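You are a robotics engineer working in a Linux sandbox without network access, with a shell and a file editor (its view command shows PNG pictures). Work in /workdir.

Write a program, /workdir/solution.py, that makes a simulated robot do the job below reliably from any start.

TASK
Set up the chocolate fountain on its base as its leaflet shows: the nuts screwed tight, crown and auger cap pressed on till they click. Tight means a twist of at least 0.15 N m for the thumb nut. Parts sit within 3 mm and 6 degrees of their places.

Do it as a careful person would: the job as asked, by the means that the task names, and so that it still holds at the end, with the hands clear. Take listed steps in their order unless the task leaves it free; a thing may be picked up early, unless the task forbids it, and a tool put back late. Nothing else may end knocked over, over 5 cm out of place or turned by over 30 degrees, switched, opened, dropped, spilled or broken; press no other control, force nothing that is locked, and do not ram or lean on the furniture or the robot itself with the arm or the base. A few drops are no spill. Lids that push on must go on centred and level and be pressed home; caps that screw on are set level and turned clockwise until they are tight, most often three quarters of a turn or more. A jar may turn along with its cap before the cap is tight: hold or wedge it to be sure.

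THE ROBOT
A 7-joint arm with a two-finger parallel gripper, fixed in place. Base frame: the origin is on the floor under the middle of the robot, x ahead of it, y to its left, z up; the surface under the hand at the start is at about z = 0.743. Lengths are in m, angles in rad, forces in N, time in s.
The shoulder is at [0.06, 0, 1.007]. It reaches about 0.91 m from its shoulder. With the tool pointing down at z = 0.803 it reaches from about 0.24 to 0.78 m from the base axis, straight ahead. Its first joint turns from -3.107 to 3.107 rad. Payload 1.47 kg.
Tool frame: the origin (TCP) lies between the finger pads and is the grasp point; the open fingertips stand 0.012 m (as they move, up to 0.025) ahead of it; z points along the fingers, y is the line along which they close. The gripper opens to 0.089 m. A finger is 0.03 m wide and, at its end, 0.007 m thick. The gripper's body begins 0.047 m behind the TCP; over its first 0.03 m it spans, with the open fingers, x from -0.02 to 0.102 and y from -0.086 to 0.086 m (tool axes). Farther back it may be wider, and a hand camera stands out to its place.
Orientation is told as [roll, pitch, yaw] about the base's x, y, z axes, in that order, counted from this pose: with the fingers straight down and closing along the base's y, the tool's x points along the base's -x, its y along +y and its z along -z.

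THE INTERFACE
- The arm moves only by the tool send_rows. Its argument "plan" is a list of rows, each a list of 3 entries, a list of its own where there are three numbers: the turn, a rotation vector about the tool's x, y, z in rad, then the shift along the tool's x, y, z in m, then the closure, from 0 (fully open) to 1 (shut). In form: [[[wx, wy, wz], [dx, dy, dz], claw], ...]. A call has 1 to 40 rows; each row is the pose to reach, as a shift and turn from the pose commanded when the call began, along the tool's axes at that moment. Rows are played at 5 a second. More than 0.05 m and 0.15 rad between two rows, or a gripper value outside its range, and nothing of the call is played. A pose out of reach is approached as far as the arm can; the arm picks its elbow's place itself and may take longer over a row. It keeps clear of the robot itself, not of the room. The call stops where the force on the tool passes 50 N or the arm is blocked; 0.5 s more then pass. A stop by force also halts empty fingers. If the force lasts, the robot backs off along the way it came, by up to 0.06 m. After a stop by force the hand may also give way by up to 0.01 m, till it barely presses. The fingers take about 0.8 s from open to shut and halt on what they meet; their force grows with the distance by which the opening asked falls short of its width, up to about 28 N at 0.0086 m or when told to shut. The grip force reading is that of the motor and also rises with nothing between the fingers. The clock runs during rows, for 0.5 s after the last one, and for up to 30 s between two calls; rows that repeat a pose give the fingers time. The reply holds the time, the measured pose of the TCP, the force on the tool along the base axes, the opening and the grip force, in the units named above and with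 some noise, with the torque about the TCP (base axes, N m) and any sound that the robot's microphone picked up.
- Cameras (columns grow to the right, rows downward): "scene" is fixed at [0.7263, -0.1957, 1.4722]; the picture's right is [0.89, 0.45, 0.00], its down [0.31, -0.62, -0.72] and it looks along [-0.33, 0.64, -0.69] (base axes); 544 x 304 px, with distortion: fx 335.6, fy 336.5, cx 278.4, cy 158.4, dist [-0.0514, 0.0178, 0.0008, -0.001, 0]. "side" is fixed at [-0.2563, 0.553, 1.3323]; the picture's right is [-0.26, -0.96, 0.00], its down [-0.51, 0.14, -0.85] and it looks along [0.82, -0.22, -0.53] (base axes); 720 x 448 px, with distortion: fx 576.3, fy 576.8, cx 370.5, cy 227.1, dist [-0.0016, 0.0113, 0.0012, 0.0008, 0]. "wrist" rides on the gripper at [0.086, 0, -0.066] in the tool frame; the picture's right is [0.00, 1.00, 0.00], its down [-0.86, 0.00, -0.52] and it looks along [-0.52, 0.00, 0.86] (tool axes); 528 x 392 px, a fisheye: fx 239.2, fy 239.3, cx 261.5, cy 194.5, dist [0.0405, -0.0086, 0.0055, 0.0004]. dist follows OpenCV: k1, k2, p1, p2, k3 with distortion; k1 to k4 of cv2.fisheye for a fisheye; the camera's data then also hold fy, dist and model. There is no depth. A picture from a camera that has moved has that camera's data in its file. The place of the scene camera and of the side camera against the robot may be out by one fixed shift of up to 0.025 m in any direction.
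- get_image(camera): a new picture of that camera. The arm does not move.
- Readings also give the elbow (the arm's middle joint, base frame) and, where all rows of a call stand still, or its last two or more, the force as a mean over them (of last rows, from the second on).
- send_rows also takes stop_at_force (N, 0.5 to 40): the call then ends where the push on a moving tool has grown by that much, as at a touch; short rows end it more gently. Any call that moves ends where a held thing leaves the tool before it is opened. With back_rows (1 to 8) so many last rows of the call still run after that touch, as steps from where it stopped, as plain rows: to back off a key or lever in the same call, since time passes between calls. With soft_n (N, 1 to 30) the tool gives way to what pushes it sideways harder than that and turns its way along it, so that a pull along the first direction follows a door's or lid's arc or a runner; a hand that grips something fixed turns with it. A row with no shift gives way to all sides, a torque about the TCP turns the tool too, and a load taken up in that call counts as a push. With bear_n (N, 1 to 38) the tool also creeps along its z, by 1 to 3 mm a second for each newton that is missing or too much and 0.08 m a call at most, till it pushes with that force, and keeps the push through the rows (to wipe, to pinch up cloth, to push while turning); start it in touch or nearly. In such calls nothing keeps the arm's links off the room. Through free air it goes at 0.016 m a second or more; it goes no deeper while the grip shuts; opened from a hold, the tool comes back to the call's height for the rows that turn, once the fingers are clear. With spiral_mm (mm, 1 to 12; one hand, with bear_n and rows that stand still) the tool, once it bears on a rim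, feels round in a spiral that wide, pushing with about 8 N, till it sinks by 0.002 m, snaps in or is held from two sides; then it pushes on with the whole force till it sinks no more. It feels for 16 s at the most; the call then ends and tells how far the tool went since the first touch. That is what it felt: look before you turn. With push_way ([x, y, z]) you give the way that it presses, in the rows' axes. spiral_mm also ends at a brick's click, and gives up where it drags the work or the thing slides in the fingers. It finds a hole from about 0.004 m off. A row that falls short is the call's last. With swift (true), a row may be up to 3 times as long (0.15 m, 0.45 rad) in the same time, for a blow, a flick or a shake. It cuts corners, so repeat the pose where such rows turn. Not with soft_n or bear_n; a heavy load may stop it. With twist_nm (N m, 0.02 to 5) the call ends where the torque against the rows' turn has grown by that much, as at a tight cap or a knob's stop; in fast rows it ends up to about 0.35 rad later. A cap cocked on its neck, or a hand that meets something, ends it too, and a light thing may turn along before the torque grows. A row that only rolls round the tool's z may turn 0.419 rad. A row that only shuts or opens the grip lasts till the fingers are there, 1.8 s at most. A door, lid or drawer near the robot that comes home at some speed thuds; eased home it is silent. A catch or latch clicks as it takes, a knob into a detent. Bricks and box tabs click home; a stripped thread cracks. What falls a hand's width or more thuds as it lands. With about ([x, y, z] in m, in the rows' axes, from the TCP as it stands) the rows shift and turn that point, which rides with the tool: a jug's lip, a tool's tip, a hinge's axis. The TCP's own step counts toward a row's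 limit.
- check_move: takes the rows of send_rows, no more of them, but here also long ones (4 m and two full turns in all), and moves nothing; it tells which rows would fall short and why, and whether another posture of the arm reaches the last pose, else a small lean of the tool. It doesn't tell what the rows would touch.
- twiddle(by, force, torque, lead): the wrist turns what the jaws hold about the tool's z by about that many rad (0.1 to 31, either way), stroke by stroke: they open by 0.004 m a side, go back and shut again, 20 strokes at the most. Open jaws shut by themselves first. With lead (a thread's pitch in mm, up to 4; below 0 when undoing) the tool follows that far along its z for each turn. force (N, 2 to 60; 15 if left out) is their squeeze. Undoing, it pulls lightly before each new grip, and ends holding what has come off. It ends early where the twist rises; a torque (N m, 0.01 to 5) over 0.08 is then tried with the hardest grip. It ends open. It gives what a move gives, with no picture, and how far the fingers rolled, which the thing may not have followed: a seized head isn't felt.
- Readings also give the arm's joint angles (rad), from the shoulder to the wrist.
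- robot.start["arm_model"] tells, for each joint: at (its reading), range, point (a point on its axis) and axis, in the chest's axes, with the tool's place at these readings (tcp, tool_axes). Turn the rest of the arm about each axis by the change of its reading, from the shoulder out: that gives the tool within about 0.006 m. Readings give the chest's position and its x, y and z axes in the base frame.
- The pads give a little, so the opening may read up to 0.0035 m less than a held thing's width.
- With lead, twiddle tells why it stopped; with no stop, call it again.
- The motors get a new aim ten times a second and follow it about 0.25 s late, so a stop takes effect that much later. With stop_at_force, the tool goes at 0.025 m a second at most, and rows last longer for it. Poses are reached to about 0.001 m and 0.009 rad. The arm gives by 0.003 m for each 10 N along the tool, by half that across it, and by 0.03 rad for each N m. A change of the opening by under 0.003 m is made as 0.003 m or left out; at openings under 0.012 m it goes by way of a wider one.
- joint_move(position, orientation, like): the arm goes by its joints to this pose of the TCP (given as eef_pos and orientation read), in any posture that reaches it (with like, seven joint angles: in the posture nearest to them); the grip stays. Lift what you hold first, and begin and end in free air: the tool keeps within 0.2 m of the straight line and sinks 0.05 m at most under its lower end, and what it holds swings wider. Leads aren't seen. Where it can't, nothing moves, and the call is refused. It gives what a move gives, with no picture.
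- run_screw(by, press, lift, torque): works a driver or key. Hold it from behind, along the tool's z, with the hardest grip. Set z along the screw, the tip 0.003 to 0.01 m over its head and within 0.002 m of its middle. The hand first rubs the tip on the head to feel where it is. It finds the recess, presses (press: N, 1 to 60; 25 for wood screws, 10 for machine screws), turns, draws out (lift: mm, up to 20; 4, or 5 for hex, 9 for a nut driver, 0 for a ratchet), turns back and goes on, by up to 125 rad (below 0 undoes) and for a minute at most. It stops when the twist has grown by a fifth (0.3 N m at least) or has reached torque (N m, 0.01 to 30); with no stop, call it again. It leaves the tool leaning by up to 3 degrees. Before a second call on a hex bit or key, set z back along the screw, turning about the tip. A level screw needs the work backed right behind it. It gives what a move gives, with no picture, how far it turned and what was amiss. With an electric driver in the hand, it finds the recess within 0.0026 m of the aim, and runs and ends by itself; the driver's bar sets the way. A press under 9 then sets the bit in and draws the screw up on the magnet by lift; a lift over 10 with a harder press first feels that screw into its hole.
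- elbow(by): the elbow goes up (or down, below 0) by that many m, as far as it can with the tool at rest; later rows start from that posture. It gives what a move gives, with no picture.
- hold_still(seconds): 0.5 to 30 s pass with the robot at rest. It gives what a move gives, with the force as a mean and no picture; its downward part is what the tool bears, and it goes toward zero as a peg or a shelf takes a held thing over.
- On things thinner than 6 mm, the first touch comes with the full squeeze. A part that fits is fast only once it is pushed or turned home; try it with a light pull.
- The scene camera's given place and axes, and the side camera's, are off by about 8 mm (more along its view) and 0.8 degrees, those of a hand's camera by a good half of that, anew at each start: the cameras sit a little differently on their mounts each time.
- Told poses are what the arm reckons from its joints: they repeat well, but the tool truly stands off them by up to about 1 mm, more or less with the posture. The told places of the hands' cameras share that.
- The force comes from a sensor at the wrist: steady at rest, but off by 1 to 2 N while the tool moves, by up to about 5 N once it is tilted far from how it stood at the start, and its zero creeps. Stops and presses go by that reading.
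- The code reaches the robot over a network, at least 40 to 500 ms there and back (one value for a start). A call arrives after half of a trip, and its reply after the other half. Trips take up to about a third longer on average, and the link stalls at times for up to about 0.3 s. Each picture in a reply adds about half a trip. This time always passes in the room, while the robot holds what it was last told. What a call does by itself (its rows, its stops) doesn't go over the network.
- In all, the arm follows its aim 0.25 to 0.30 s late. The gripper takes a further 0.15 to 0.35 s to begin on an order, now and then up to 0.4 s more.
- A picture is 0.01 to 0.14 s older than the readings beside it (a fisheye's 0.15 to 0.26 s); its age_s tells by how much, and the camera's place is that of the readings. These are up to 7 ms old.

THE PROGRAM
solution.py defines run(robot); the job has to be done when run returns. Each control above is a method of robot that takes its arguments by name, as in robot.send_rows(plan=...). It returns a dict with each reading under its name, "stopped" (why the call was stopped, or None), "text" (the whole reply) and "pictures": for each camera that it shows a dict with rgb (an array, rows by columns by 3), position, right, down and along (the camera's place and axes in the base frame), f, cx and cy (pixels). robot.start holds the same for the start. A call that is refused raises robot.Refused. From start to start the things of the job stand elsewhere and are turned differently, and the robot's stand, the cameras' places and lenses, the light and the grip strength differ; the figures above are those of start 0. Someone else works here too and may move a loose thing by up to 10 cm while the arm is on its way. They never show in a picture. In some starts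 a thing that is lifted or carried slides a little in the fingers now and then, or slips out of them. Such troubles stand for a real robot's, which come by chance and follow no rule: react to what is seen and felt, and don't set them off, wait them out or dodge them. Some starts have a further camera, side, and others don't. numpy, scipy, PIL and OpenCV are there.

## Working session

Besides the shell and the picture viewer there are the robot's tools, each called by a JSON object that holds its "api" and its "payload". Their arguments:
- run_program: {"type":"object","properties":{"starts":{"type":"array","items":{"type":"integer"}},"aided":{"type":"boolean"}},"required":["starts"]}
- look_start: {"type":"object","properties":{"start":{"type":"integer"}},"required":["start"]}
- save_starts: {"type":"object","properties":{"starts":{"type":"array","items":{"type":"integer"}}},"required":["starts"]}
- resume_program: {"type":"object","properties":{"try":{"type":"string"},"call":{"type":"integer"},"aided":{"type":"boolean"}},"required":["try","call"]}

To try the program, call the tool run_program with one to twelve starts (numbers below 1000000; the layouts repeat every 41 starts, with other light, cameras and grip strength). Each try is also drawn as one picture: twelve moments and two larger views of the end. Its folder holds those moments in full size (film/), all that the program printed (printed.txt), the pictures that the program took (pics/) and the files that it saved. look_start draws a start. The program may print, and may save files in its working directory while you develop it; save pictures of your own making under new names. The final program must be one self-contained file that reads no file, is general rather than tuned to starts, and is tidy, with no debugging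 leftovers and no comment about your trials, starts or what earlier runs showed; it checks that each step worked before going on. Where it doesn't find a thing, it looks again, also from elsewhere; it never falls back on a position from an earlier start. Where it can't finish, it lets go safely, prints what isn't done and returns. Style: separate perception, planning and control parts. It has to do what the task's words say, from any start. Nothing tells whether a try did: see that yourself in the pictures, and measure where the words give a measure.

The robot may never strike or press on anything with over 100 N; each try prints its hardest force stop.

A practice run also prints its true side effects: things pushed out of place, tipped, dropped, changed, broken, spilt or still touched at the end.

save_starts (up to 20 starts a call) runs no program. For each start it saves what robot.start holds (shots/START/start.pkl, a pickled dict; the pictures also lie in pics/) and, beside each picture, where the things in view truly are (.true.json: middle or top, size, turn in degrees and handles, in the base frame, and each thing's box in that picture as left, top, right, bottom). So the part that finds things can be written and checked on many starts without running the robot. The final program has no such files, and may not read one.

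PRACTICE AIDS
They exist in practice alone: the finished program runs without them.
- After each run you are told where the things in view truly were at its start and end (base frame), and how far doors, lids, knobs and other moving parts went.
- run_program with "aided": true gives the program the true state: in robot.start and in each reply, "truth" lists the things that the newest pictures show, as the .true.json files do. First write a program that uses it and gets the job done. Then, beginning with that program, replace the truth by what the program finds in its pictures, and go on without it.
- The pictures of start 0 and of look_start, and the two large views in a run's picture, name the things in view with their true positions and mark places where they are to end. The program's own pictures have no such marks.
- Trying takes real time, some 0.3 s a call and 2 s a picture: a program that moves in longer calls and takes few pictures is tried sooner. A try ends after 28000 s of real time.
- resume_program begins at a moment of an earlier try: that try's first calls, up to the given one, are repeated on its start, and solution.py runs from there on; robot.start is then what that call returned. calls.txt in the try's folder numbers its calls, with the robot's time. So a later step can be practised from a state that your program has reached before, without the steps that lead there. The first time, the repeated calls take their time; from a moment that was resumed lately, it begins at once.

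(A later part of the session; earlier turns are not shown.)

```bash
cd /workdir && wc -l dev/src/*.py dev/tail.py && cat dev/build.sh
```

```text
    15 dev/src/00_head.py
   114 dev/src/10_geometry.py
   229 dev/src/20_shapes.py
    81 dev/src/30_views.py
   228 dev/src/31_fit.py
   162 dev/src/32_search.py
    48 dev/src/33_scene.py
    56 dev/src/34_tracking.py
    73 dev/src/41_kinematics.py
   340 dev/src/42_planner.py
   130 dev/src/50_arm.py
   262 dev/src/60_worker.py
   309 dev/src/70_job.py
    73 dev/tail.py
  2120 total
#!/bin/bash
# build.sh [final]
cd /workdir; cat dev/src/*.py > solution.py; [ "$1" = final ] || cat dev/tail.py >> solution.py; python3 -m py_compile solution.py && wc -l solution.py
```

```bash
cd /workdir && cat dev/src/00_head.py dev/src/10_geometry.py dev/src/20_shapes.py dev/src/30_views.py
```

```text
"""Sets up the chocolate fountain on its base, in the order of its leaflet.

The order is: shaft seal, auger, tower, three thumb nuts, crumb screen, the four tiers from
the largest to the smallest, crown, auger cap.

The file has five parts: geometry and shapes, perception, planning, control, and the job.
Lengths are in m unless a table says mm, angles in rad, forces in N.
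"""
import itertools

import cv2
import numpy as np
from scipy.ndimage import distance_transform_edt, gaussian_filter1d
from scipy.optimize import least_squares
from scipy.spatial.transform import Rotation
# ======================================================================================
# Geometry
# ======================================================================================

MM = 0.001
DEG = np.pi / 180
UP = np.array([0.0, 0.0, 1.0])
TABLE_Z = 0.743


class Trouble(Exception):
    """A step cannot go on as planned."""


def rotation(vector):
    return Rotation.from_rotvec(vector).as_matrix()


def rotation_vector(matrix):
    return Rotation.from_matrix(matrix).as_rotvec()


def direction(heading):
    """The level unit vector (or vectors) with that heading."""
    heading = np.asarray(heading, float)
    return np.stack([np.cos(heading), np.sin(heading), 0 * heading], -1)


def heading_of(vector):
    return np.arctan2(vector[..., 1], vector[..., 0])


def wrap(angle, period=2 * np.pi):
    return (angle + period / 2) % period - period / 2


def norm(vectors):
    return np.linalg.norm(vectors, axis=-1)


def unit(vectors):
    return vectors / (norm(vectors)[..., None] + 1e-12)


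def level(vector):
    return vector * [1.0, 1.0, 0.0]


def attitude(heading, lean=0.0):
    """Tool axes with the camera toward `heading`; with `lean` the fingers point that way too."""
    return rotation(heading * UP) @ np.diag([1.0, -1.0, -1.0]) @ rotation([0.0, lean, 0.0])


class Pose:
    """A place p and axes R. `a @ b` chains two poses, `a @ points` carries points out of a."""

    def __init__(self, p=(0.0, 0.0, 0.0), R=np.eye(3)):
        self.p = np.array(p, float)
        R = np.asarray(R, float)
        self.R = 1.5 * R - 0.5 * R @ R.T @ R  # keeps rounding errors from growing

    def __matmul__(self, other):
        if isinstance(other, Pose):
            return Pose(self.p + self.R @ other.p, self.R @ other.R)
        return np.asarray(other, float) @ self.R.T + self.p

    def inverse(self):
        return Pose(-self.p @ self.R, self.R.T)

    def shifted(self, shift):
        return Pose(self.p + shift, self.R)

    def turned(self, vector, centre):
        """This pose after a turn by a rotation vector about a point."""
        turn = rotation(vector)
        return Pose(centre + turn @ (self.p - centre), turn @ self.R)

    def toward(self, goal, share):
        turn = rotation_vector(self.R.T @ goal.R)
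        return Pose(self.p + share * (goal.p - self.p), self.R @ rotation(share * turn))

    def gap(self, other):
        """The distance and the angle to another pose."""
        return norm(other.p - self.p), norm(rotation_vector(self.R.T @ other.R))

    @property
    def axis(self):
        return self.R[:, 2]

    @property
    def tilt(self):
        return np.arccos(np.clip(self.R[2, 2], -1, 1))

    @property
    def yaw(self):
        return np.arctan2(self.R[1, 0] - self.R[0, 1], self.R[0, 0] + self.R[1, 1])


def upright(p, yaw=0.0):
    return Pose(p, rotation(yaw * UP))


def spun(pose, yaws):
    """A pose turned about its own axis by each angle."""
    return [pose @ upright([0, 0, 0], yaw) for yaw in yaws]


def line(start, goal, step=0.04, turn=0.12):
    """Poses on the straight way from start (left out) to goal."""
    distance, angle = start.gap(goal)
    count = int(np.ceil(max(distance / step, angle / turn, 1)))
    return [start.toward(goal, k / count) for k in range(1, count + 1)]


# ======================================================================================
# Shapes of the parts and of the hand
# ======================================================================================


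def stroke(corners, spacing=2 * MM):
    """Points and directions along a chain of straight edges."""
    points, tangents = [], []
    for a, b in itertools.pairwise(np.asarray(corners, float)):
        count = max(1, round(norm(b - a) / spacing))
        points.append(a + np.outer((np.arange(count) + 0.5) / count, b - a))
        tangents.append(np.tile(unit(b - a), (count, 1)))
    return np.concatenate(points), np.concatenate(tangents)


def circle(radius, height, centre=np.zeros(3)):
    """Points and directions along a level circle."""
    angles = np.linspace(0, 2 * np.pi, int(np.clip(4.5 * radius / MM, 16, 120)), endpoint=False)
    return centre + radius * direction(angles) + height * UP, direction(angles + np.pi / 2)


def joined(edges):
    return tuple(np.concatenate(column) for column in zip(*edges))


def tube(inner, outer, bottom, top):
    return [(inner, bottom), (outer, bottom), (outer, top), (inner, top)]


class Turned:
    """A body of revolution. The outline runs outward, up and back in, as (radius, height) in mm."""

    def __init__(self, outline, rings=(), at=(0, 0, 0), sides=True):
        self.outline = MM * np.array(outline, float)
        self.at = MM * np.array(at, float)
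        self.rings = [circle(MM * radius, MM * height, self.at) for radius, height in rings]
        self.sides = sides
        self.start = self.outline
        self.run = np.roll(self.outline, -1, 0) - self.outline

    def edges(self, eye):
        """The rings, and the lines where the sides turn away from an eye."""
        eye = eye - self.at
        edges = list(self.rings)
        for (radius, height), (widening, rise) in zip(self.start, self.run):
            if not self.sides or rise < 3 * MM or radius == 0:
                continue
            cosine = (radius + widening / rise * (eye[2] - height)) / (np.hypot(*eye[:2]) + 1e-9)
            if abs(cosine) < 0.95:
                for way in direction(heading_of(eye) + np.arccos(cosine) * np.array([-1, 1])):
                    foot = self.at + radius * way + height * UP
                    edges.append(stroke([foot, foot + widening * way + rise * UP]))
        return edges

    def hides(self, eye, points):
        """Which points lie behind this body, seen from the eye."""
        eye, rays = eye - self.at, (points - eye)[:, None]
        (radius, height), (widening, rise) = self.start.T, self.run.T
        rise = np.where(rise == 0, 1e-5, rise)
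        slope = widening / rise
        at_eye, growth = radius + slope * (eye[2] - height), slope * rays[..., 2]
        a = rays[..., 0] ** 2 + rays[..., 1] ** 2 - growth ** 2
        b = rays[..., 0] * eye[0] + rays[..., 1] * eye[1] - at_eye * growth
        c = eye[0] ** 2 + eye[1] ** 2 - at_eye ** 2
        root = np.sqrt(np.maximum(b * b - a * c, 0))
        hidden = np.zeros(len(points), bool)
        for sign in (-1, 1):
            t = (sign * root - b) / (a + 1e-15)
            share = (eye[2] + t * rays[..., 2] - height) / rise
            hidden |= ((root > 0) & (t > 0) & ((1 - t) * norm(rays) > 1.5 * MM)
                       & (share > 0) & (share < 1)).any(1)
        return hidden


class Flight:
    """The auger's screw blade. Its upper end points along x."""

    RADIUS, PITCH, BOTTOM, TOP = 13 * MM, 16 * MM, 17 * MM, 145 * MM

    def __init__(self):
        self.at = np.zeros(3)
        self.outline = np.array(tube(0, self.RADIUS, 0, self.TOP))
        angles = -np.arange(0, 2 * np.pi * (self.TOP - self.BOTTOM) / self.PITCH, 0.25)
        rim = self.RADIUS * direction(angles) + np.outer(self.TOP + angles / (2 * np.pi) * self.PITCH, UP)
        self.lines = [stroke(rim, 1), stroke([rim[0], rim[0] - [7 * MM, 0, 0]], 0.5 * MM)]

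    def edges(self, eye):
        return self.lines

    def hides(self, eye, points):
        way = unit(eye - points)
        reach = 2 * self.RADIUS / np.maximum(norm(level(way)), 0.2)
        nearest = np.maximum(-(level(points) * way).sum(1) / (norm(level(way)) ** 2 + 1e-6) - reach / 2, 2 * MM)
        path = points[:, None] + (nearest[:, None] + np.outer(reach, np.linspace(0, 1, 16)))[..., None] * way[:, None]
        inside = (norm(level(path)) < self.RADIUS - 0.3 * MM) & (path[..., 2] < self.TOP) & (path[..., 2] > self.BOTTOM)
        sheet = np.floor((path[..., 2] - self.TOP) / self.PITCH - np.unwrap(heading_of(path)) / (2 * np.pi))
        return ((np.diff(sheet) != 0) & inside[:, 1:] & inside[:, :-1]).any(1)


class Shape:
    """A part: turned bodies, further edges and a coloured face, about its upright axis."""

    MARGIN = 60  # mm round the part for which its distance is tabled

    def __init__(self, name, bodies, lines=(), period=0.0, marks=(), colour=None, skirt=()):
        self.name, self.bodies, self.lines = name, bodies, list(lines)
        self.period = period  # the turn after which it looks the same; 0 if it is round
        self.marks = MM * np.array(marks)  # circles to search for: edges, or of the part's colour
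        self.colour = colour
        outlines = [body.outline for body in bodies if not body.at.any()]
        outlines += [MM * np.array(skirt, float)] if skirt else []
        corners = np.concatenate(outlines)
        self.radius, self.top, self.bottom = *corners.max(0), corners[:, 1].min()
        self._table = self._distances(outlines)

    def _distances(self, outlines):
        size = np.array([self.top - self.bottom, self.radius]) / MM + self.MARGIN
        solid = np.zeros(size.astype(int), np.uint8)
        for outline in outlines:
            cv2.fillPoly(solid, [np.round((outline - [0, self.bottom]) / MM).astype(np.int32)], 1)
        solid = np.maximum.accumulate(solid[::-1])[::-1]
        return MM * (distance_transform_edt(solid == 0) - distance_transform_edt(solid))

    def distance(self, points):
        """How far points are from the part and all that is under it."""
        rows = np.round((points[..., 2] - self.bottom) / MM).astype(int)
        columns = np.round(np.hypot(points[..., 0], points[..., 1]) / MM).astype(int)
        return self._table[np.clip(rows, 0, len(self._table) - 1),
                           np.minimum(columns, self._table.shape[1] - 1)]

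    def edges(self, eye, telling=False):
        """The edges as seen from an eye; with `telling`, only those that show how it is turned."""
        bodies = [body for body in self.bodies if not telling or body.at.any() or isinstance(body, Flight)]
        return joined(self.lines + [edge for body in bodies for edge in body.edges(eye)])

    def hides(self, eye, points):
        return np.any([body.hides(eye, points) for body in self.bodies], 0)


STUD_CIRCLE = 49.7
STUD_HEADINGS = np.array([0, 120, 240]) * DEG


def base_shape():
    """Its origin is the middle of the bowl's floor; x points to a stud."""
    bowl = Turned([(0, -72), (66, -72), (66, -3), (73, -3), (93.5, 19.5), (90.5, 21.5), (70.8, 0), (0, 0)],
                  [(70.8, 0), (90.5, 21.5), (93.5, 19.5)], sides=False)
    studs = [Turned(tube(0, 2.75, 0, 17.5), [(2.75, 0), (2.75, 17.5)], STUD_CIRCLE * way)
             for way in direction(STUD_HEADINGS)]
    shaft = Turned(tube(0, 5, 0, 10), [(5, 0), (5, 10)])
    square = Turned(tube(0, 4, 10, 24), sides=False)
    return Shape("base", [bowl, shaft, square] + studs, period=120 * DEG, marks=[(70.8, 0), (93.5, 19.5)])


def auger_shape():
    core = Turned([(0, 0), (9, 0), (9, 16), (5, 16), (5, 146), (3, 146), (3, 161), (2, 162), (0, 162)],
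                  [(9, 0), (5, 146), (3, 161)])
    return Shape("auger", [core, Flight()], period=360 * DEG, marks=[(8, 138), (6, 75)], colour="white")


def tower_shape():
    """x points along one of its feet."""
    heights, radii = [12, 50, 78, 106, 134, 157], [26.1, 23.8, 21.6, 19.4, 17.1]
    wall = [(radius, heights[k + end]) for k, radius in enumerate(radii) for end in (0, 1)]
    ledges = [(radius - 0.3, height) for radius, height in wall[1:-1:2]]
    body = Turned([(14.2, 12)] + wall + [(16.2, 158), (14.2, 158)], [wall[0], (16.2, 158), (14.2, 158)] + ledges)
    lines = []
    for heading in STUD_HEADINGS:
        turn = rotation(heading * UP)
        for side in (-1, 1):
            foot = [(38, 8.5 * side, 3.5), (55, 8.5 * side, 3.5), (59, 5 * side, 3.5), (59, 0, 3.5)]
            lines.append(stroke(MM * np.array(foot) @ turn.T, 1.3 * MM))
        lines.append(circle(3.3 * MM, 3.5 * MM, STUD_CIRCLE * MM * turn[:, 0]))
    return Shape("tower", [body], lines, 120 * DEG, marks=[(14.2, 158), (16.5, 158), (19.2, 134)],
                 skirt=[(0, 0), (60, 0), (60, 4), (38, 4), (28, 20), (0, 20)])


def tier_shape(name, bore, collar, rim):
    """The skirt mirrors what is round it, so only the collar's edges are relied on."""
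    skirt = [(rim - 1.5, 0), (rim, 1), ((2 * rim + collar) / 3, 9.5), (collar, 17)]
    rings = [(collar, 17), (collar, 27), (bore, 27), (bore, 15.4)]
    return Shape(name, [Turned(skirt + rings[1:], rings)], marks=rings[1:3])


BASE = base_shape()
SEAL = Shape("shaft seal", [Turned(tube(5.2, 11, 0, 10), [(11, 0), (11, 10), (5.2, 10), (5.2, 0)])],
             marks=[(8, 10)], colour="red")
AUGER = auger_shape()
TOWER = tower_shape()
NUT = Shape("thumb nut", [Turned([(3.1, 0), (7.5, 0), (7.5, 6), (10.6, 6), (10.6, 16), (3.1, 16)],
                                 [(7.5, 0), (10.6, 6), (10.4, 16), (3.1, 16)])],
            marks=[(7, 16)], colour="dark")
SCREEN = Shape("crumb screen", [Turned(tube(66.5, 69.5, 0, 24), tube(66.5, 69.5, 0, 24))],
               marks=[(66.5, 24), (69.5, 24)])
TIERS = [tier_shape("largest tier", 24.3, 27.7, 61), tier_shape("large tier", 22.1, 25.4, 52),
         tier_shape("small tier", 19.9, 23.2, 43), tier_shape("smallest tier", 17.7, 21, 35)]
CROWN = Shape("crown", [Turned([(17.5, 0), (21, 0), (21, 8), (28, 20), (28, 22), (25.2, 22), (17.6, 11), (9.9, 11),
                                (9.9, 8), (17.5, 8)], [(28, 22), (25.2, 22), (17.6, 11), (9.9, 11)], sides=False)],
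              marks=[(28, 22), (9.9, 11)])
CAP = Shape("auger cap", [Turned([(0, 0), (12.9, 0), (12.9, 25.5), (11, 28), (0, 28)], [(12.9, 0), (12.9, 25.5)])],
            marks=[(8, 27)], colour="white")

FULL_OPENING = 0.0888
PAD_HALF_WIDTH = 15 * MM


def tip_reach(width):
    """How far the fingertips stand ahead of the TCP at an opening."""
    swing = 0.035465 - (FULL_OPENING - width) / 2
    return np.sqrt(0.055 ** 2 - swing ** 2) - 0.029939


def hand_boxes(width):
    """The hand as boxes in the tool frame: (lowest corner, highest corner) of each."""
    pad, tip = width / 2 / MM, tip_reach(width) / MM
    knuckle = 57 + 0.66 * pad
    finger = [((-16, pad, tip - 40), (16, pad + 7, tip)),
              ((-9, pad + 7, tip - 40), (9, pad + 14, tip - 10)),
              ((-20, pad, tip - 56), (20, pad + 24, tip - 34)),
              ((-20, max(pad - 22, 0), -60), (20, pad + 32, tip - 48)),
              ((-12, pad, -75), (12, knuckle, -38))]
    other = [((x0, -y1, z0), (x1, -y0, z1)) for (x0, y0, z0), (x1, y1, z1) in finger]
    body = [((-24, -52, -80), (24, 52, -46)), ((-31, -52, -120), (31, 52, -80)),
            ((-38, -52, -190), (38, 52, -120)), ((-57, -16, -120), (-31, 16, -82))]
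    camera = [((78, -14, -101), (112, 14, -66)), ((55, -10, -118), (85, 10, -88)),
              ((31, -10, -130), (58, 10, -105))]
    return MM * np.array(finger + other + body + camera, float)


# ======================================================================================
# Perception
# ======================================================================================

CAMERA_PITCH = np.arcsin(0.51693)
CAMERA_MOUNT = Pose([0.0864, 0.0, -0.0669],
                    [[0, -np.cos(CAMERA_PITCH), -np.sin(CAMERA_PITCH)],
                     [1, 0, 0],
                     [0, -np.sin(CAMERA_PITCH), np.cos(CAMERA_PITCH)]])
MAT_SIZE = np.array([0.59, 0.38])
MAT_THICKNESS = 6 * MM


def nudged(pose, change):
    """A pose after a small shift and turn, six numbers along its own axes."""
    return pose @ Pose(change[:3], rotation(change[3:6]))


def sample(image, pixels, how=cv2.INTER_LINEAR):
    """The image's values at pixel places given in an array of any shape."""
    flat = pixels.reshape(-1, 2).astype(np.float32)
    grid = np.resize(flat, (len(flat) // 1024 + 1, 1024, 2))
    values = cv2.remap(image, grid[..., 0], grid[..., 1], how)
    return values.reshape(1024 * len(grid), -1)[:len(flat)].reshape(pixels.shape[:-1] + image.shape[2:])


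class Picture:
    """A picture with its camera's lens and place."""

    def __init__(self, data):
        self.rgb = np.ascontiguousarray(data["rgb"])
        self.focus = np.array([data["f"], data.get("fy", data["f"])])
        self.centre = np.array([data["cx"], data["cy"]])
        self.fisheye = data.get("model") == "fisheye"
        bend = np.array(data.get("dist", np.zeros(4)), float)
        self.bend = bend[:4] if self.fisheye else np.r_[bend[:2], 0, 0]
        self.camera = Pose(data["position"], np.c_[data["right"], data["down"], data["along"]])

    def pixels(self, points, camera=None):
        camera = camera or self.camera
        q = (points - camera.p) @ camera.R
        off_axis = np.hypot(q[..., 0], q[..., 1]) + 1e-12
        if self.fisheye:
            t = np.arctan2(off_axis, q[..., 2])
        else:
            t = np.minimum(off_axis / np.maximum(q[..., 2], 1e-6), 3.0)
        t2, k = t * t, self.bend
        bent = t * (1 + t2 * (k[0] + t2 * (k[1] + t2 * (k[2] + t2 * k[3]))))
        return q[..., :2] * (bent / off_axis)[..., None] * self.focus + self.centre


def is_blue(colours):
    red, green, blue = np.moveaxis(colours + 1.0, -1, 0)
    return (blue > 1.2 * red) & (green > 1.12 * red) & (blue < 1.5 * green) & (blue > 30)


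def find_mat(pictures):
    """The pose of the blue mat, x along its length: the rectangle that covers most blue."""
    cell, half = 0.005, 240
    steps = cell * np.arange(-half, half + 1)
    x, y = np.meshgrid(steps, steps)
    ground = np.stack([x, y, np.full_like(x, TABLE_Z)], -1)
    votes = np.zeros(x.shape, np.float32)
    for picture in pictures:
        smooth = cv2.GaussianBlur(picture.rgb, (0, 0), 1)
        votes += is_blue(sample(smooth, picture.pixels(ground)))
    votes = np.minimum(votes, 2) ** 2
    box = tuple(int(size) for size in MAT_SIZE / cell // 2 * 2 + 1)
    best = (0.0, None)
    for degrees in range(180):
        turn = cv2.getRotationMatrix2D((half, half), degrees, 1)
        cover = cv2.blur(cv2.warpAffine(votes, turn, votes.shape), box)
        row, column = np.unravel_index(cover.argmax(), cover.shape)
        if cover[row, column] > best[0]:
            axes = upright([0, 0, TABLE_Z], degrees * DEG)
            best = (cover[row, column], axes @ Pose([steps[column], steps[row], 0]))
    if best[0] < 0.3:
        raise Trouble("the mat with the parts is not in sight")
    return best[1]
```

```bash
cd /workdir && cat dev/src/31_fit.py dev/src/32_search.py
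```

```text
class Thing:
    """A part in the room."""

    def __init__(self, shape, pose):
        self.shape, self.pose = shape, pose
        self.share = 0.0  # how much of its outline was found when it was last looked for

    def hides(self, eye, points):
        inverse = self.pose.inverse()
        return self.shape.hides(inverse @ eye, inverse @ points)

    def edges(self, eye, telling=False):
        points, tangents = self.shape.edges(self.pose.inverse() @ eye, telling)
        return self.pose @ points, tangents @ self.pose.R.T


def carry(things, pose):
    """Moves things as one, so that the first gets to a pose."""
    change = pose @ things[0].pose.inverse()
    for thing in things:
        thing.pose = change @ thing.pose


class View(Picture):
    """A picture of the hand's camera, with the hand's pose and opening."""

    GAMMA = 1.5
    STEP = 0.25  # pixels between the samples across an edge

    def __init__(self, data, tool, width, mount):
        super().__init__(data)
        self.tool, self.width = tool, width
        self.camera = tool @ mount
        self.light = (self.rgb.astype(np.float32) / 255) ** self.GAMMA

    def framed(self, pixels, border=5):
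        size = np.array(self.rgb.shape[1::-1])
        return ((pixels > border) & (pixels < size - border)).all(-1) & (norm(pixels - self.centre) < 255)

    def behind_hand(self, points, margin=1 * MM):
        inverse = self.tool.inverse()
        eye = inverse @ self.camera.p
        rays = (inverse @ points - eye)[:, None, None] + 1e-12
        boxes = hand_boxes(self.width)[:-3] + margin * np.array([[-1], [1]])
        crossings = (boxes - eye) / rays
        entry, leave = crossings.min(2).max(2), crossings.max(2).min(2)
        return ((entry < leave) & (entry < 1) & (leave > 0)).any(1)

    def sees(self, points, things):
        seen = self.framed(self.pixels(points)) & ~self.behind_hand(points)
        eye = self.camera.p
        for thing in things:
            shape = thing.shape
            middle = thing.pose @ ((shape.top + shape.bottom) / 2 * UP)
            size = np.hypot(shape.radius, (shape.top - shape.bottom) / 2)
            near = np.flatnonzero(seen & (norm(np.cross(unit(points - eye), middle - eye)) < size))
            if len(near):
                seen[near] = ~thing.hides(eye, points[near])
        return seen

    def edge_strength(self, pixels, normals, reach, brightening=False):
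        """Along each normal: how strong an edge lies at each offset, from 0 to 1."""
        offsets = np.arange(-reach, reach + self.STEP / 2, self.STEP)
        across = pixels[:, None] + offsets[:, None] * normals[:, None]
        along = 1.2 * np.c_[-normals[:, 1], normals[:, 0]][:, None]
        left, middle, right = (sample(self.light, across + side * along, cv2.INTER_CUBIC) for side in (-1, 0, 1))
        mean, blur = (left + middle + right) / 3, 0.6 / self.STEP
        slopes = gaussian_filter1d(mean, blur, axis=1, order=1) / self.STEP
        slope = slopes.sum(2) / np.sqrt(3) if brightening else norm(slopes)
        skew = norm(gaussian_filter1d(right - left, blur, axis=1)) / 2.4
        grey_levels = (slope - 0.7 * skew) * 100 / np.cbrt(np.abs(mean).mean(2) + 0.003)
        peaks = np.zeros(slope.shape, bool)
        peaks[:, 2:-2] = (slope[:, 2:-2] > slope[:, 1:-3]) & (slope[:, 2:-2] >= slope[:, 3:-1])
        return np.where(peaks, np.tanh(np.clip(grey_levels - 1, 0, None) / 6), 0)


class Trace:
    """Edges of a model in a view. `locate(x, points)` gives their pixels for the unknowns x."""

    def __init__(self, view, locate, points, tangents, brighter=None, weight=1.0):
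        self.view, self.locate, self.points, self.tangents = view, locate, points, tangents
        self.brighter = brighter  # where given, the way in which the picture gets brighter
        self.weight = weight

    def linearised(self, x, spread):
        """The pixels, their normals, and how far they move along those for each unknown."""
        pixels = self.locate(x, self.points)
        tangents = unit(self.locate(x, self.points + 1e-4 * self.tangents) - pixels)
        normals = np.c_[tangents[:, 1], -tangents[:, 0]]
        if self.brighter is not None:
            way = self.locate(x, self.points + 1e-4 * self.brighter) - pixels
            normals *= np.sign((way * normals).sum(1))[:, None]
        moves = [((self.locate(x + 0.01 * step, self.points) - pixels) * normals).sum(1) / 0.01
                 for step in np.diag(spread)]
        return pixels, normals, np.transpose(moves)


def align(traces_at, spread, rounds=3, tries=3000, start=None):
    """The unknowns that put a model's edges on the pictures' edges, and the share that then fit.

    The unknowns are expected within `spread` of zero. Many guesses are scored against edges
    looked up along the model's normals; the best are drawn to the nearest edges.
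    """
    spread = np.array(spread, float) + 1e-9
    x = np.zeros(len(spread)) if start is None else np.array(start, float)
    random = np.random.default_rng(0)
    share = 0.0
    for scale in 0.35 ** np.arange(rounds):
        traces = [trace for trace in traces_at(x) if len(trace.points)]
        if sum(len(trace.points) for trace in traces) < 12:
            return x, 0.0
        linear = [trace.linearised(x, spread) for trace in traces]
        moves = np.concatenate([part[2] for part in linear]).astype(np.float32)
        reach = int(np.clip(2.2 * scale * np.percentile(norm(moves), 90) + 3, 4, 30))
        strength = np.concatenate([trace.view.edge_strength(pixels, normals, reach, trace.brighter is not None)
                                   for trace, (pixels, normals, _) in zip(traces, linear)])
        weights = np.concatenate([np.full(len(trace.points), trace.weight) for trace in traces])
        guesses = scale * random.standard_normal((int(tries * scale) + 1, len(x))).astype(np.float32)
        guesses[0] = 0
        step, share = _best_step(strength * weights[:, None], moves, guesses, x / spread)
        x = x + step * spread
        share /= weights.sum()
    return x, share


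def _best_step(strength, moves, guesses, offset):
    count, length = strength.shape
    places = View.STEP * (np.arange(length) - length // 2)
    evidence = 0.3  # neighbouring points of an edge do not count as independent

    def look_up(table, steps, points=np.arange(count)):
        columns = np.rint(steps @ moves[points].T / View.STEP).astype(int) + length // 2
        return table[points, np.clip(columns, 0, length - 1)]

    def merit(gain, steps, points=np.arange(count)):
        fitting = look_up(np.minimum(gain, strength.max()), steps, points).mean(1) * count
        return evidence * fitting - 0.5 * ((steps + offset) ** 2).sum(1), fitting

    steps = guesses
    for blur, kept in ((1.4, 24), (0.9, 8), (0.6, 3)):
        kernel = np.exp(-0.5 * ((places[:, None] - places) / blur) ** 2)
        gain = strength @ kernel
        target = (strength * places) @ kernel / (gain + 1e-9)
        some = np.arange(0, count, 1 + count // 500)
        steps = steps[np.argsort(-merit(gain, steps, some)[0])[:kept]]
        for _ in range(8):
            pull = evidence / blur ** 2 * look_up(np.minimum(gain, strength.max()), steps)
            normal = (pull[:, None] * moves.T) @ moves + np.eye(len(offset))
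            steps = np.linalg.solve(normal, ((pull * look_up(target, steps)) @ moves - offset)[..., None])[..., 0]
    merits, fitting = merit(gain, steps)
    return steps[merits.argmax()], fitting[merits.argmax()]


def fit(things, views, others, spread, frame=None, telling=False, **options):
    """Moves things as one onto their edges in the views; gives the share of edges that fit.

    `spread` is how far they may shift along and turn about the axes of `frame`.
    """
    frame = frame or Pose(things[0].pose.p)
    carried = [frame.inverse() @ thing.pose for thing in things]

    def place(x):
        for thing, pose in zip(things, carried):
            thing.pose = nudged(frame, x) @ pose

    def traces_at(x):
        place(x)
        inverse = nudged(frame, x).inverse()
        for view in views:
            points, tangents = joined([thing.edges(view.camera.p, telling) for thing in things
                                       if thing.shape.period or not telling])
            seen = view.sees(points, things + others)
            yield Trace(view, lambda x, points, view=view: view.pixels(nudged(frame, x) @ points),
                        inverse @ points[seen], tangents[seen] @ inverse.R.T)

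    x, share = align(traces_at, spread, **options)
    place(x)
    return share


def finger_edges(width):
    """Edges of the dark fingers against the room: points, directions, and the way outward."""
    pad, tip = width / 2 / MM + 0.05, tip_reach(width) / MM
    edges = []
    for side in (-1, 1):
        lines = [((16.23, pad + 6.79, tip - 4), (16.23, pad + 6.79, tip - 12), (1, 1, 0)),
                 ((15, pad + 3.2, tip - 1.7), (15, pad + 5.5, tip - 1.7), (1, 0, 1))]
        if width > 0.03:
            lines += [((-10, pad, tip - 1.62), (10, pad, tip - 1.62), (0, -1, 1)),
                      ((-14.66, pad, tip - 6), (-14.66, pad, tip - 34), (-1, -1, 0))]
        for a, b, outward in lines:
            points, tangents = stroke(MM * np.array([a, b]) * [1, side, 1], 0.9 * MM)
            edges.append((points, tangents, np.tile(np.multiply(outward, [1, side, 1]), (len(points), 1))))
    return joined(edges)


def calibrate(views, mount, spread, things=(), others=()):
    """The camera's true place on the hand: from the fingers, and from things seen from many sides."""
    poses = [thing.pose for thing in things]
    palm = stroke(MM * np.array([(20.83, -16, -46.06), (20.83, 16, -46.06)]))

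    def traces_at(x):
        for view in views:
            def on_hand(x, points, view=view):
                return view.pixels(points, nudged(mount, x))

            view.camera = view.tool @ nudged(mount, x)
            yield Trace(view, on_hand, *finger_edges(view.width), weight=2 / len(views))
            yield Trace(view, on_hand, *palm, weight=2 / len(views))
        for k, (thing, pose) in enumerate(zip(things, poses)):
            thing.pose = pose.shifted(x[6 + 3 * k:9 + 3 * k])
            for view in views:
                def in_room(x, points, view=view, k=k):
                    return view.pixels(points + x[6 + 3 * k:9 + 3 * k], view.tool @ nudged(mount, x))

                points, tangents = thing.edges(view.camera.p)
                seen = view.sees(points, list(things) + list(others))
                yield Trace(view, in_room, points[seen] - x[6 + 3 * k:9 + 3 * k], tangents[seen])

    x, share = align(traces_at, list(spread) + [1.5 * MM, 1.5 * MM, 0.7 * MM] * len(things),
                     tries=300 if things else 20000)
    for view in views:
        view.camera = view.tool @ nudged(mount, x)
    for k, (thing, pose) in enumerate(zip(things, poses)):
        thing.pose = pose.shifted(x[6 + 3 * k:9 + 3 * k])
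    return nudged(mount, x), share


def has_colour(colour, relative):
    """Which colours, told as multiples of the mat's, are a part's red, dark or white."""
    red, green, blue = np.moveaxis(relative, -1, 0)
    if colour == "red":
        return (red > 2.3 * green) & (green > 0.15) & (green < 1.2) & (red > 0.9)
    grey = (red > 1.12 * green) & (red < 1.7 * green) & (blue > 0.72 * green)
    return grey & ((green < 0.9) if colour == "dark" else (green > 1.2))


def colour_of_mat(mat, views):
    spots = mat @ np.array([(x, y, 0) for x in np.linspace(-0.25, 0.25, 30) for y in np.linspace(-0.16, 0.16, 20)])
    colours = np.concatenate([sample(view.rgb, view.pixels(spots[view.sees(spots, [])])) for view in views])
    return np.median(colours[is_blue(colours)], 0)


class TopView:
    """Views laid onto level planes. What truly lies in a plane is at one place in all of them."""

    CELL = 1.25 * MM

    def __init__(self, views, frame, size, mat_colour):
        x, y = np.meshgrid(*(np.arange(-length / 2, length / 2, self.CELL) for length in size))
        self.ground = frame @ np.stack([x, y, 0 * x], -1)
        self.views, self.mat_colour = views, mat_colour
        self.layers = {}

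    def _layer(self, height):
        if height not in self.layers:
            plane = self.ground + height * UP
            self.layers[height] = []
            for view in self.views:
                coarse = plane[::6, ::6]
                seen = view.sees(coarse.reshape(-1, 3), []).reshape(coarse.shape[:2])
                sight = view.camera.p - coarse
                weight = seen * np.clip(sight[..., 2], 0, None) ** 2 / np.maximum(norm(sight), 0.2) ** 4
                weight = cv2.resize(weight.astype(np.float32), plane.shape[1::-1])
                self.layers[height].append((sample(view.rgb, view.pixels(plane)), weight))
        return self.layers[height]

    def _blend(self, height, measure):
        layer = self._layer(height)
        return sum(measure(image) * weight for image, weight in layer) / (sum(weight for _, weight in layer) + 1)

    @staticmethod
    def _edge_ways(image):
        """Edge directions as complex numbers of twice the angle, so that opposite ways agree."""
        image = image.astype(np.float32)
        gradient = cv2.Sobel(image, -1, 1, 0) + 1j * cv2.Sobel(image, -1, 0, 1)
        doubled = (gradient ** 2).mean(2)
        return doubled / (np.abs(doubled) + 40 ** 2)

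    def _ring_score(self, radius, height):
        reach = int(radius / self.CELL) + 4
        offsets = np.arange(-reach, reach + 1) + 1j * np.arange(-reach, reach + 1)[:, None]
        band = np.exp(-(np.abs(offsets) - radius / self.CELL) ** 2)
        kernel = band * np.exp(2j * np.angle(offsets)) / band.sum()
        ways = self._blend(height, self._edge_ways)
        return sum(cv2.filter2D(part(ways).astype(np.float32), -1, part(kernel), borderType=cv2.BORDER_CONSTANT)
                   for part in (np.real, np.imag))

    def _spot_score(self, colour, radius, height):
        share = self._blend(height, lambda image: has_colour(colour, image / self.mat_colour)).astype(np.float32)
        inner, outer = (cv2.GaussianBlur(share, (0, 0), scale * radius / self.CELL) for scale in (0.7, 2.5))
        return inner - outer

    def candidates(self, shape, taken, count):
        """The likeliest places of a part, away from the things already found."""
        heights = shape.marks[:, 1] - shape.bottom
        score = np.mean([self._spot_score(shape.colour, radius, height) if shape.colour
                         else self._ring_score(radius, height)
                         for radius, height in zip(shape.marks[:, 0], heights)], 0)
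        for thing in taken:
            score[norm(level(self.ground - thing.pose.p)) < footprint(thing.shape) + 0.5 * footprint(shape)] = -1
        for _ in range(count):
            place = self.ground.reshape(-1, 3)[score.argmax()]
            if score.max() < 0.08:
                return
            yield place - shape.bottom * UP, score.max()
            score[norm(self.ground - place) < 12 * MM] = -1


def footprint(shape):
    """The radius within which no other part can stand."""
    return {BASE: 0.066, TOWER: 0.026}.get(shape, 0.9 * shape.radius)


def colour_share(thing, views, others, mat_colour):
    """How much of a part's marked face shows its colour."""
    points = thing.pose @ np.concatenate([circle(*mark)[0] for mark in thing.shape.marks])
    hits = [has_colour(thing.shape.colour, sample(view.rgb, view.pixels(points[view.sees(points, others)])) / mat_colour)
            for view in views]
    return np.concatenate(hits + [[False]]).mean()


def fit_among(thing, poses, views, others, spread):
    """Fits a thing from each of several first guesses, and keeps the best."""
    middle = (thing.shape.top + thing.shape.bottom) / 2 * UP
    results = []
    for pose in poses:
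        thing.pose = pose
        share = fit([thing], views, others, spread, Pose(pose @ middle), rounds=1, tries=300) if len(poses) > 1 else 1
        results.append((share, thing.pose))
    thing.pose = max(results, key=lambda result: result[0])[1]
    return fit([thing], views, others, spread, Pose(thing.pose @ middle))


def nearest_views(views, point, count=4):
    seeing = [view for view in views if view.sees(point[None], [])[0]]
    return sorted(seeing, key=lambda view: norm(view.camera.p - point))[:count]


def fit_turn(things, views, others, reach=np.pi, handicap=0.0):
    """Finds how parts that are not round are turned about the first one's axis.

    They are looked for within `reach` either way. Any turn away has to beat the handicap.
    """
    start, shape = things[0].pose, things[0].shape
    step = 18 * DEG if shape is AUGER else 5 * DEG
    count = round(min(reach, shape.period / 2) / step)
    results = []
    for k in range(-count, count + 1):
        carry(things, start @ upright([0, 0, 0], k * step))
        share = fit(things, views, others, [0.3 * MM, 0.3 * MM, 0, 0, 0, step / 3], things[0].pose,
                    telling=True, rounds=1, tries=100)
        results.append((share - handicap * bool(k), things[0].pose))
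    carry(things, max(results, key=lambda result: result[0])[1])


def settle(thing, views, others):
    """Fits a part that stands on the table, starting from its rough place."""
    shape = thing.shape
    lean = 8 * DEG if shape in (SEAL, NUT) else 3 * DEG if shape is CAP else 0 if shape in (BASE, AUGER) else 1 * DEG
    lift = 0.5 * MM if shape in (BASE, AUGER) else 1.2 * MM
    share = fit_among(thing, [thing.pose], views, others, [2.5 * MM, 2.5 * MM, lift, lean, lean, 0])
    if shape.period and share > 0.2:
        fit_turn([thing], views, others)
        share = fit_among(thing, [thing.pose], views, others, [1 * MM, 1 * MM, lift, lean, lean, 2 * MM / shape.radius])
    return share


def detect(wanted, views, top_view, known):
    """Finds the wanted shapes (a list, with repeats) among the known things. Best fits go first."""
    found = []
    for group in ([BASE], [TOWER], [SCREEN], TIERS + [CROWN], [AUGER], [CAP, SEAL, NUT]):
        options = []
        for shape in (shape for shape in group if shape in wanted):
            for place, _ in top_view.candidates(shape, known + found, 3 + len(group) // 2 + wanted.count(shape)):
                thing = Thing(shape, Pose(place))
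                near = nearest_views(views, place + shape.top * UP)
                share = settle(thing, near, known + found)
                if shape.colour:
                    share *= min(1, colour_share(thing, near, known + found, top_view.mat_colour) / 0.6)
                options.append((share, thing))
        for share, thing in sorted(options, key=lambda option: -option[0]):
            free = all(norm(level(thing.pose.p - other.pose.p)) > 0.8 * (footprint(thing.shape) + footprint(other.shape))
                       for other in found)
            if share > 0.3 and free and sum(other.shape is thing.shape for other in found) < wanted.count(thing.shape):
                thing.share = share
                found.append(thing)
    return found
```

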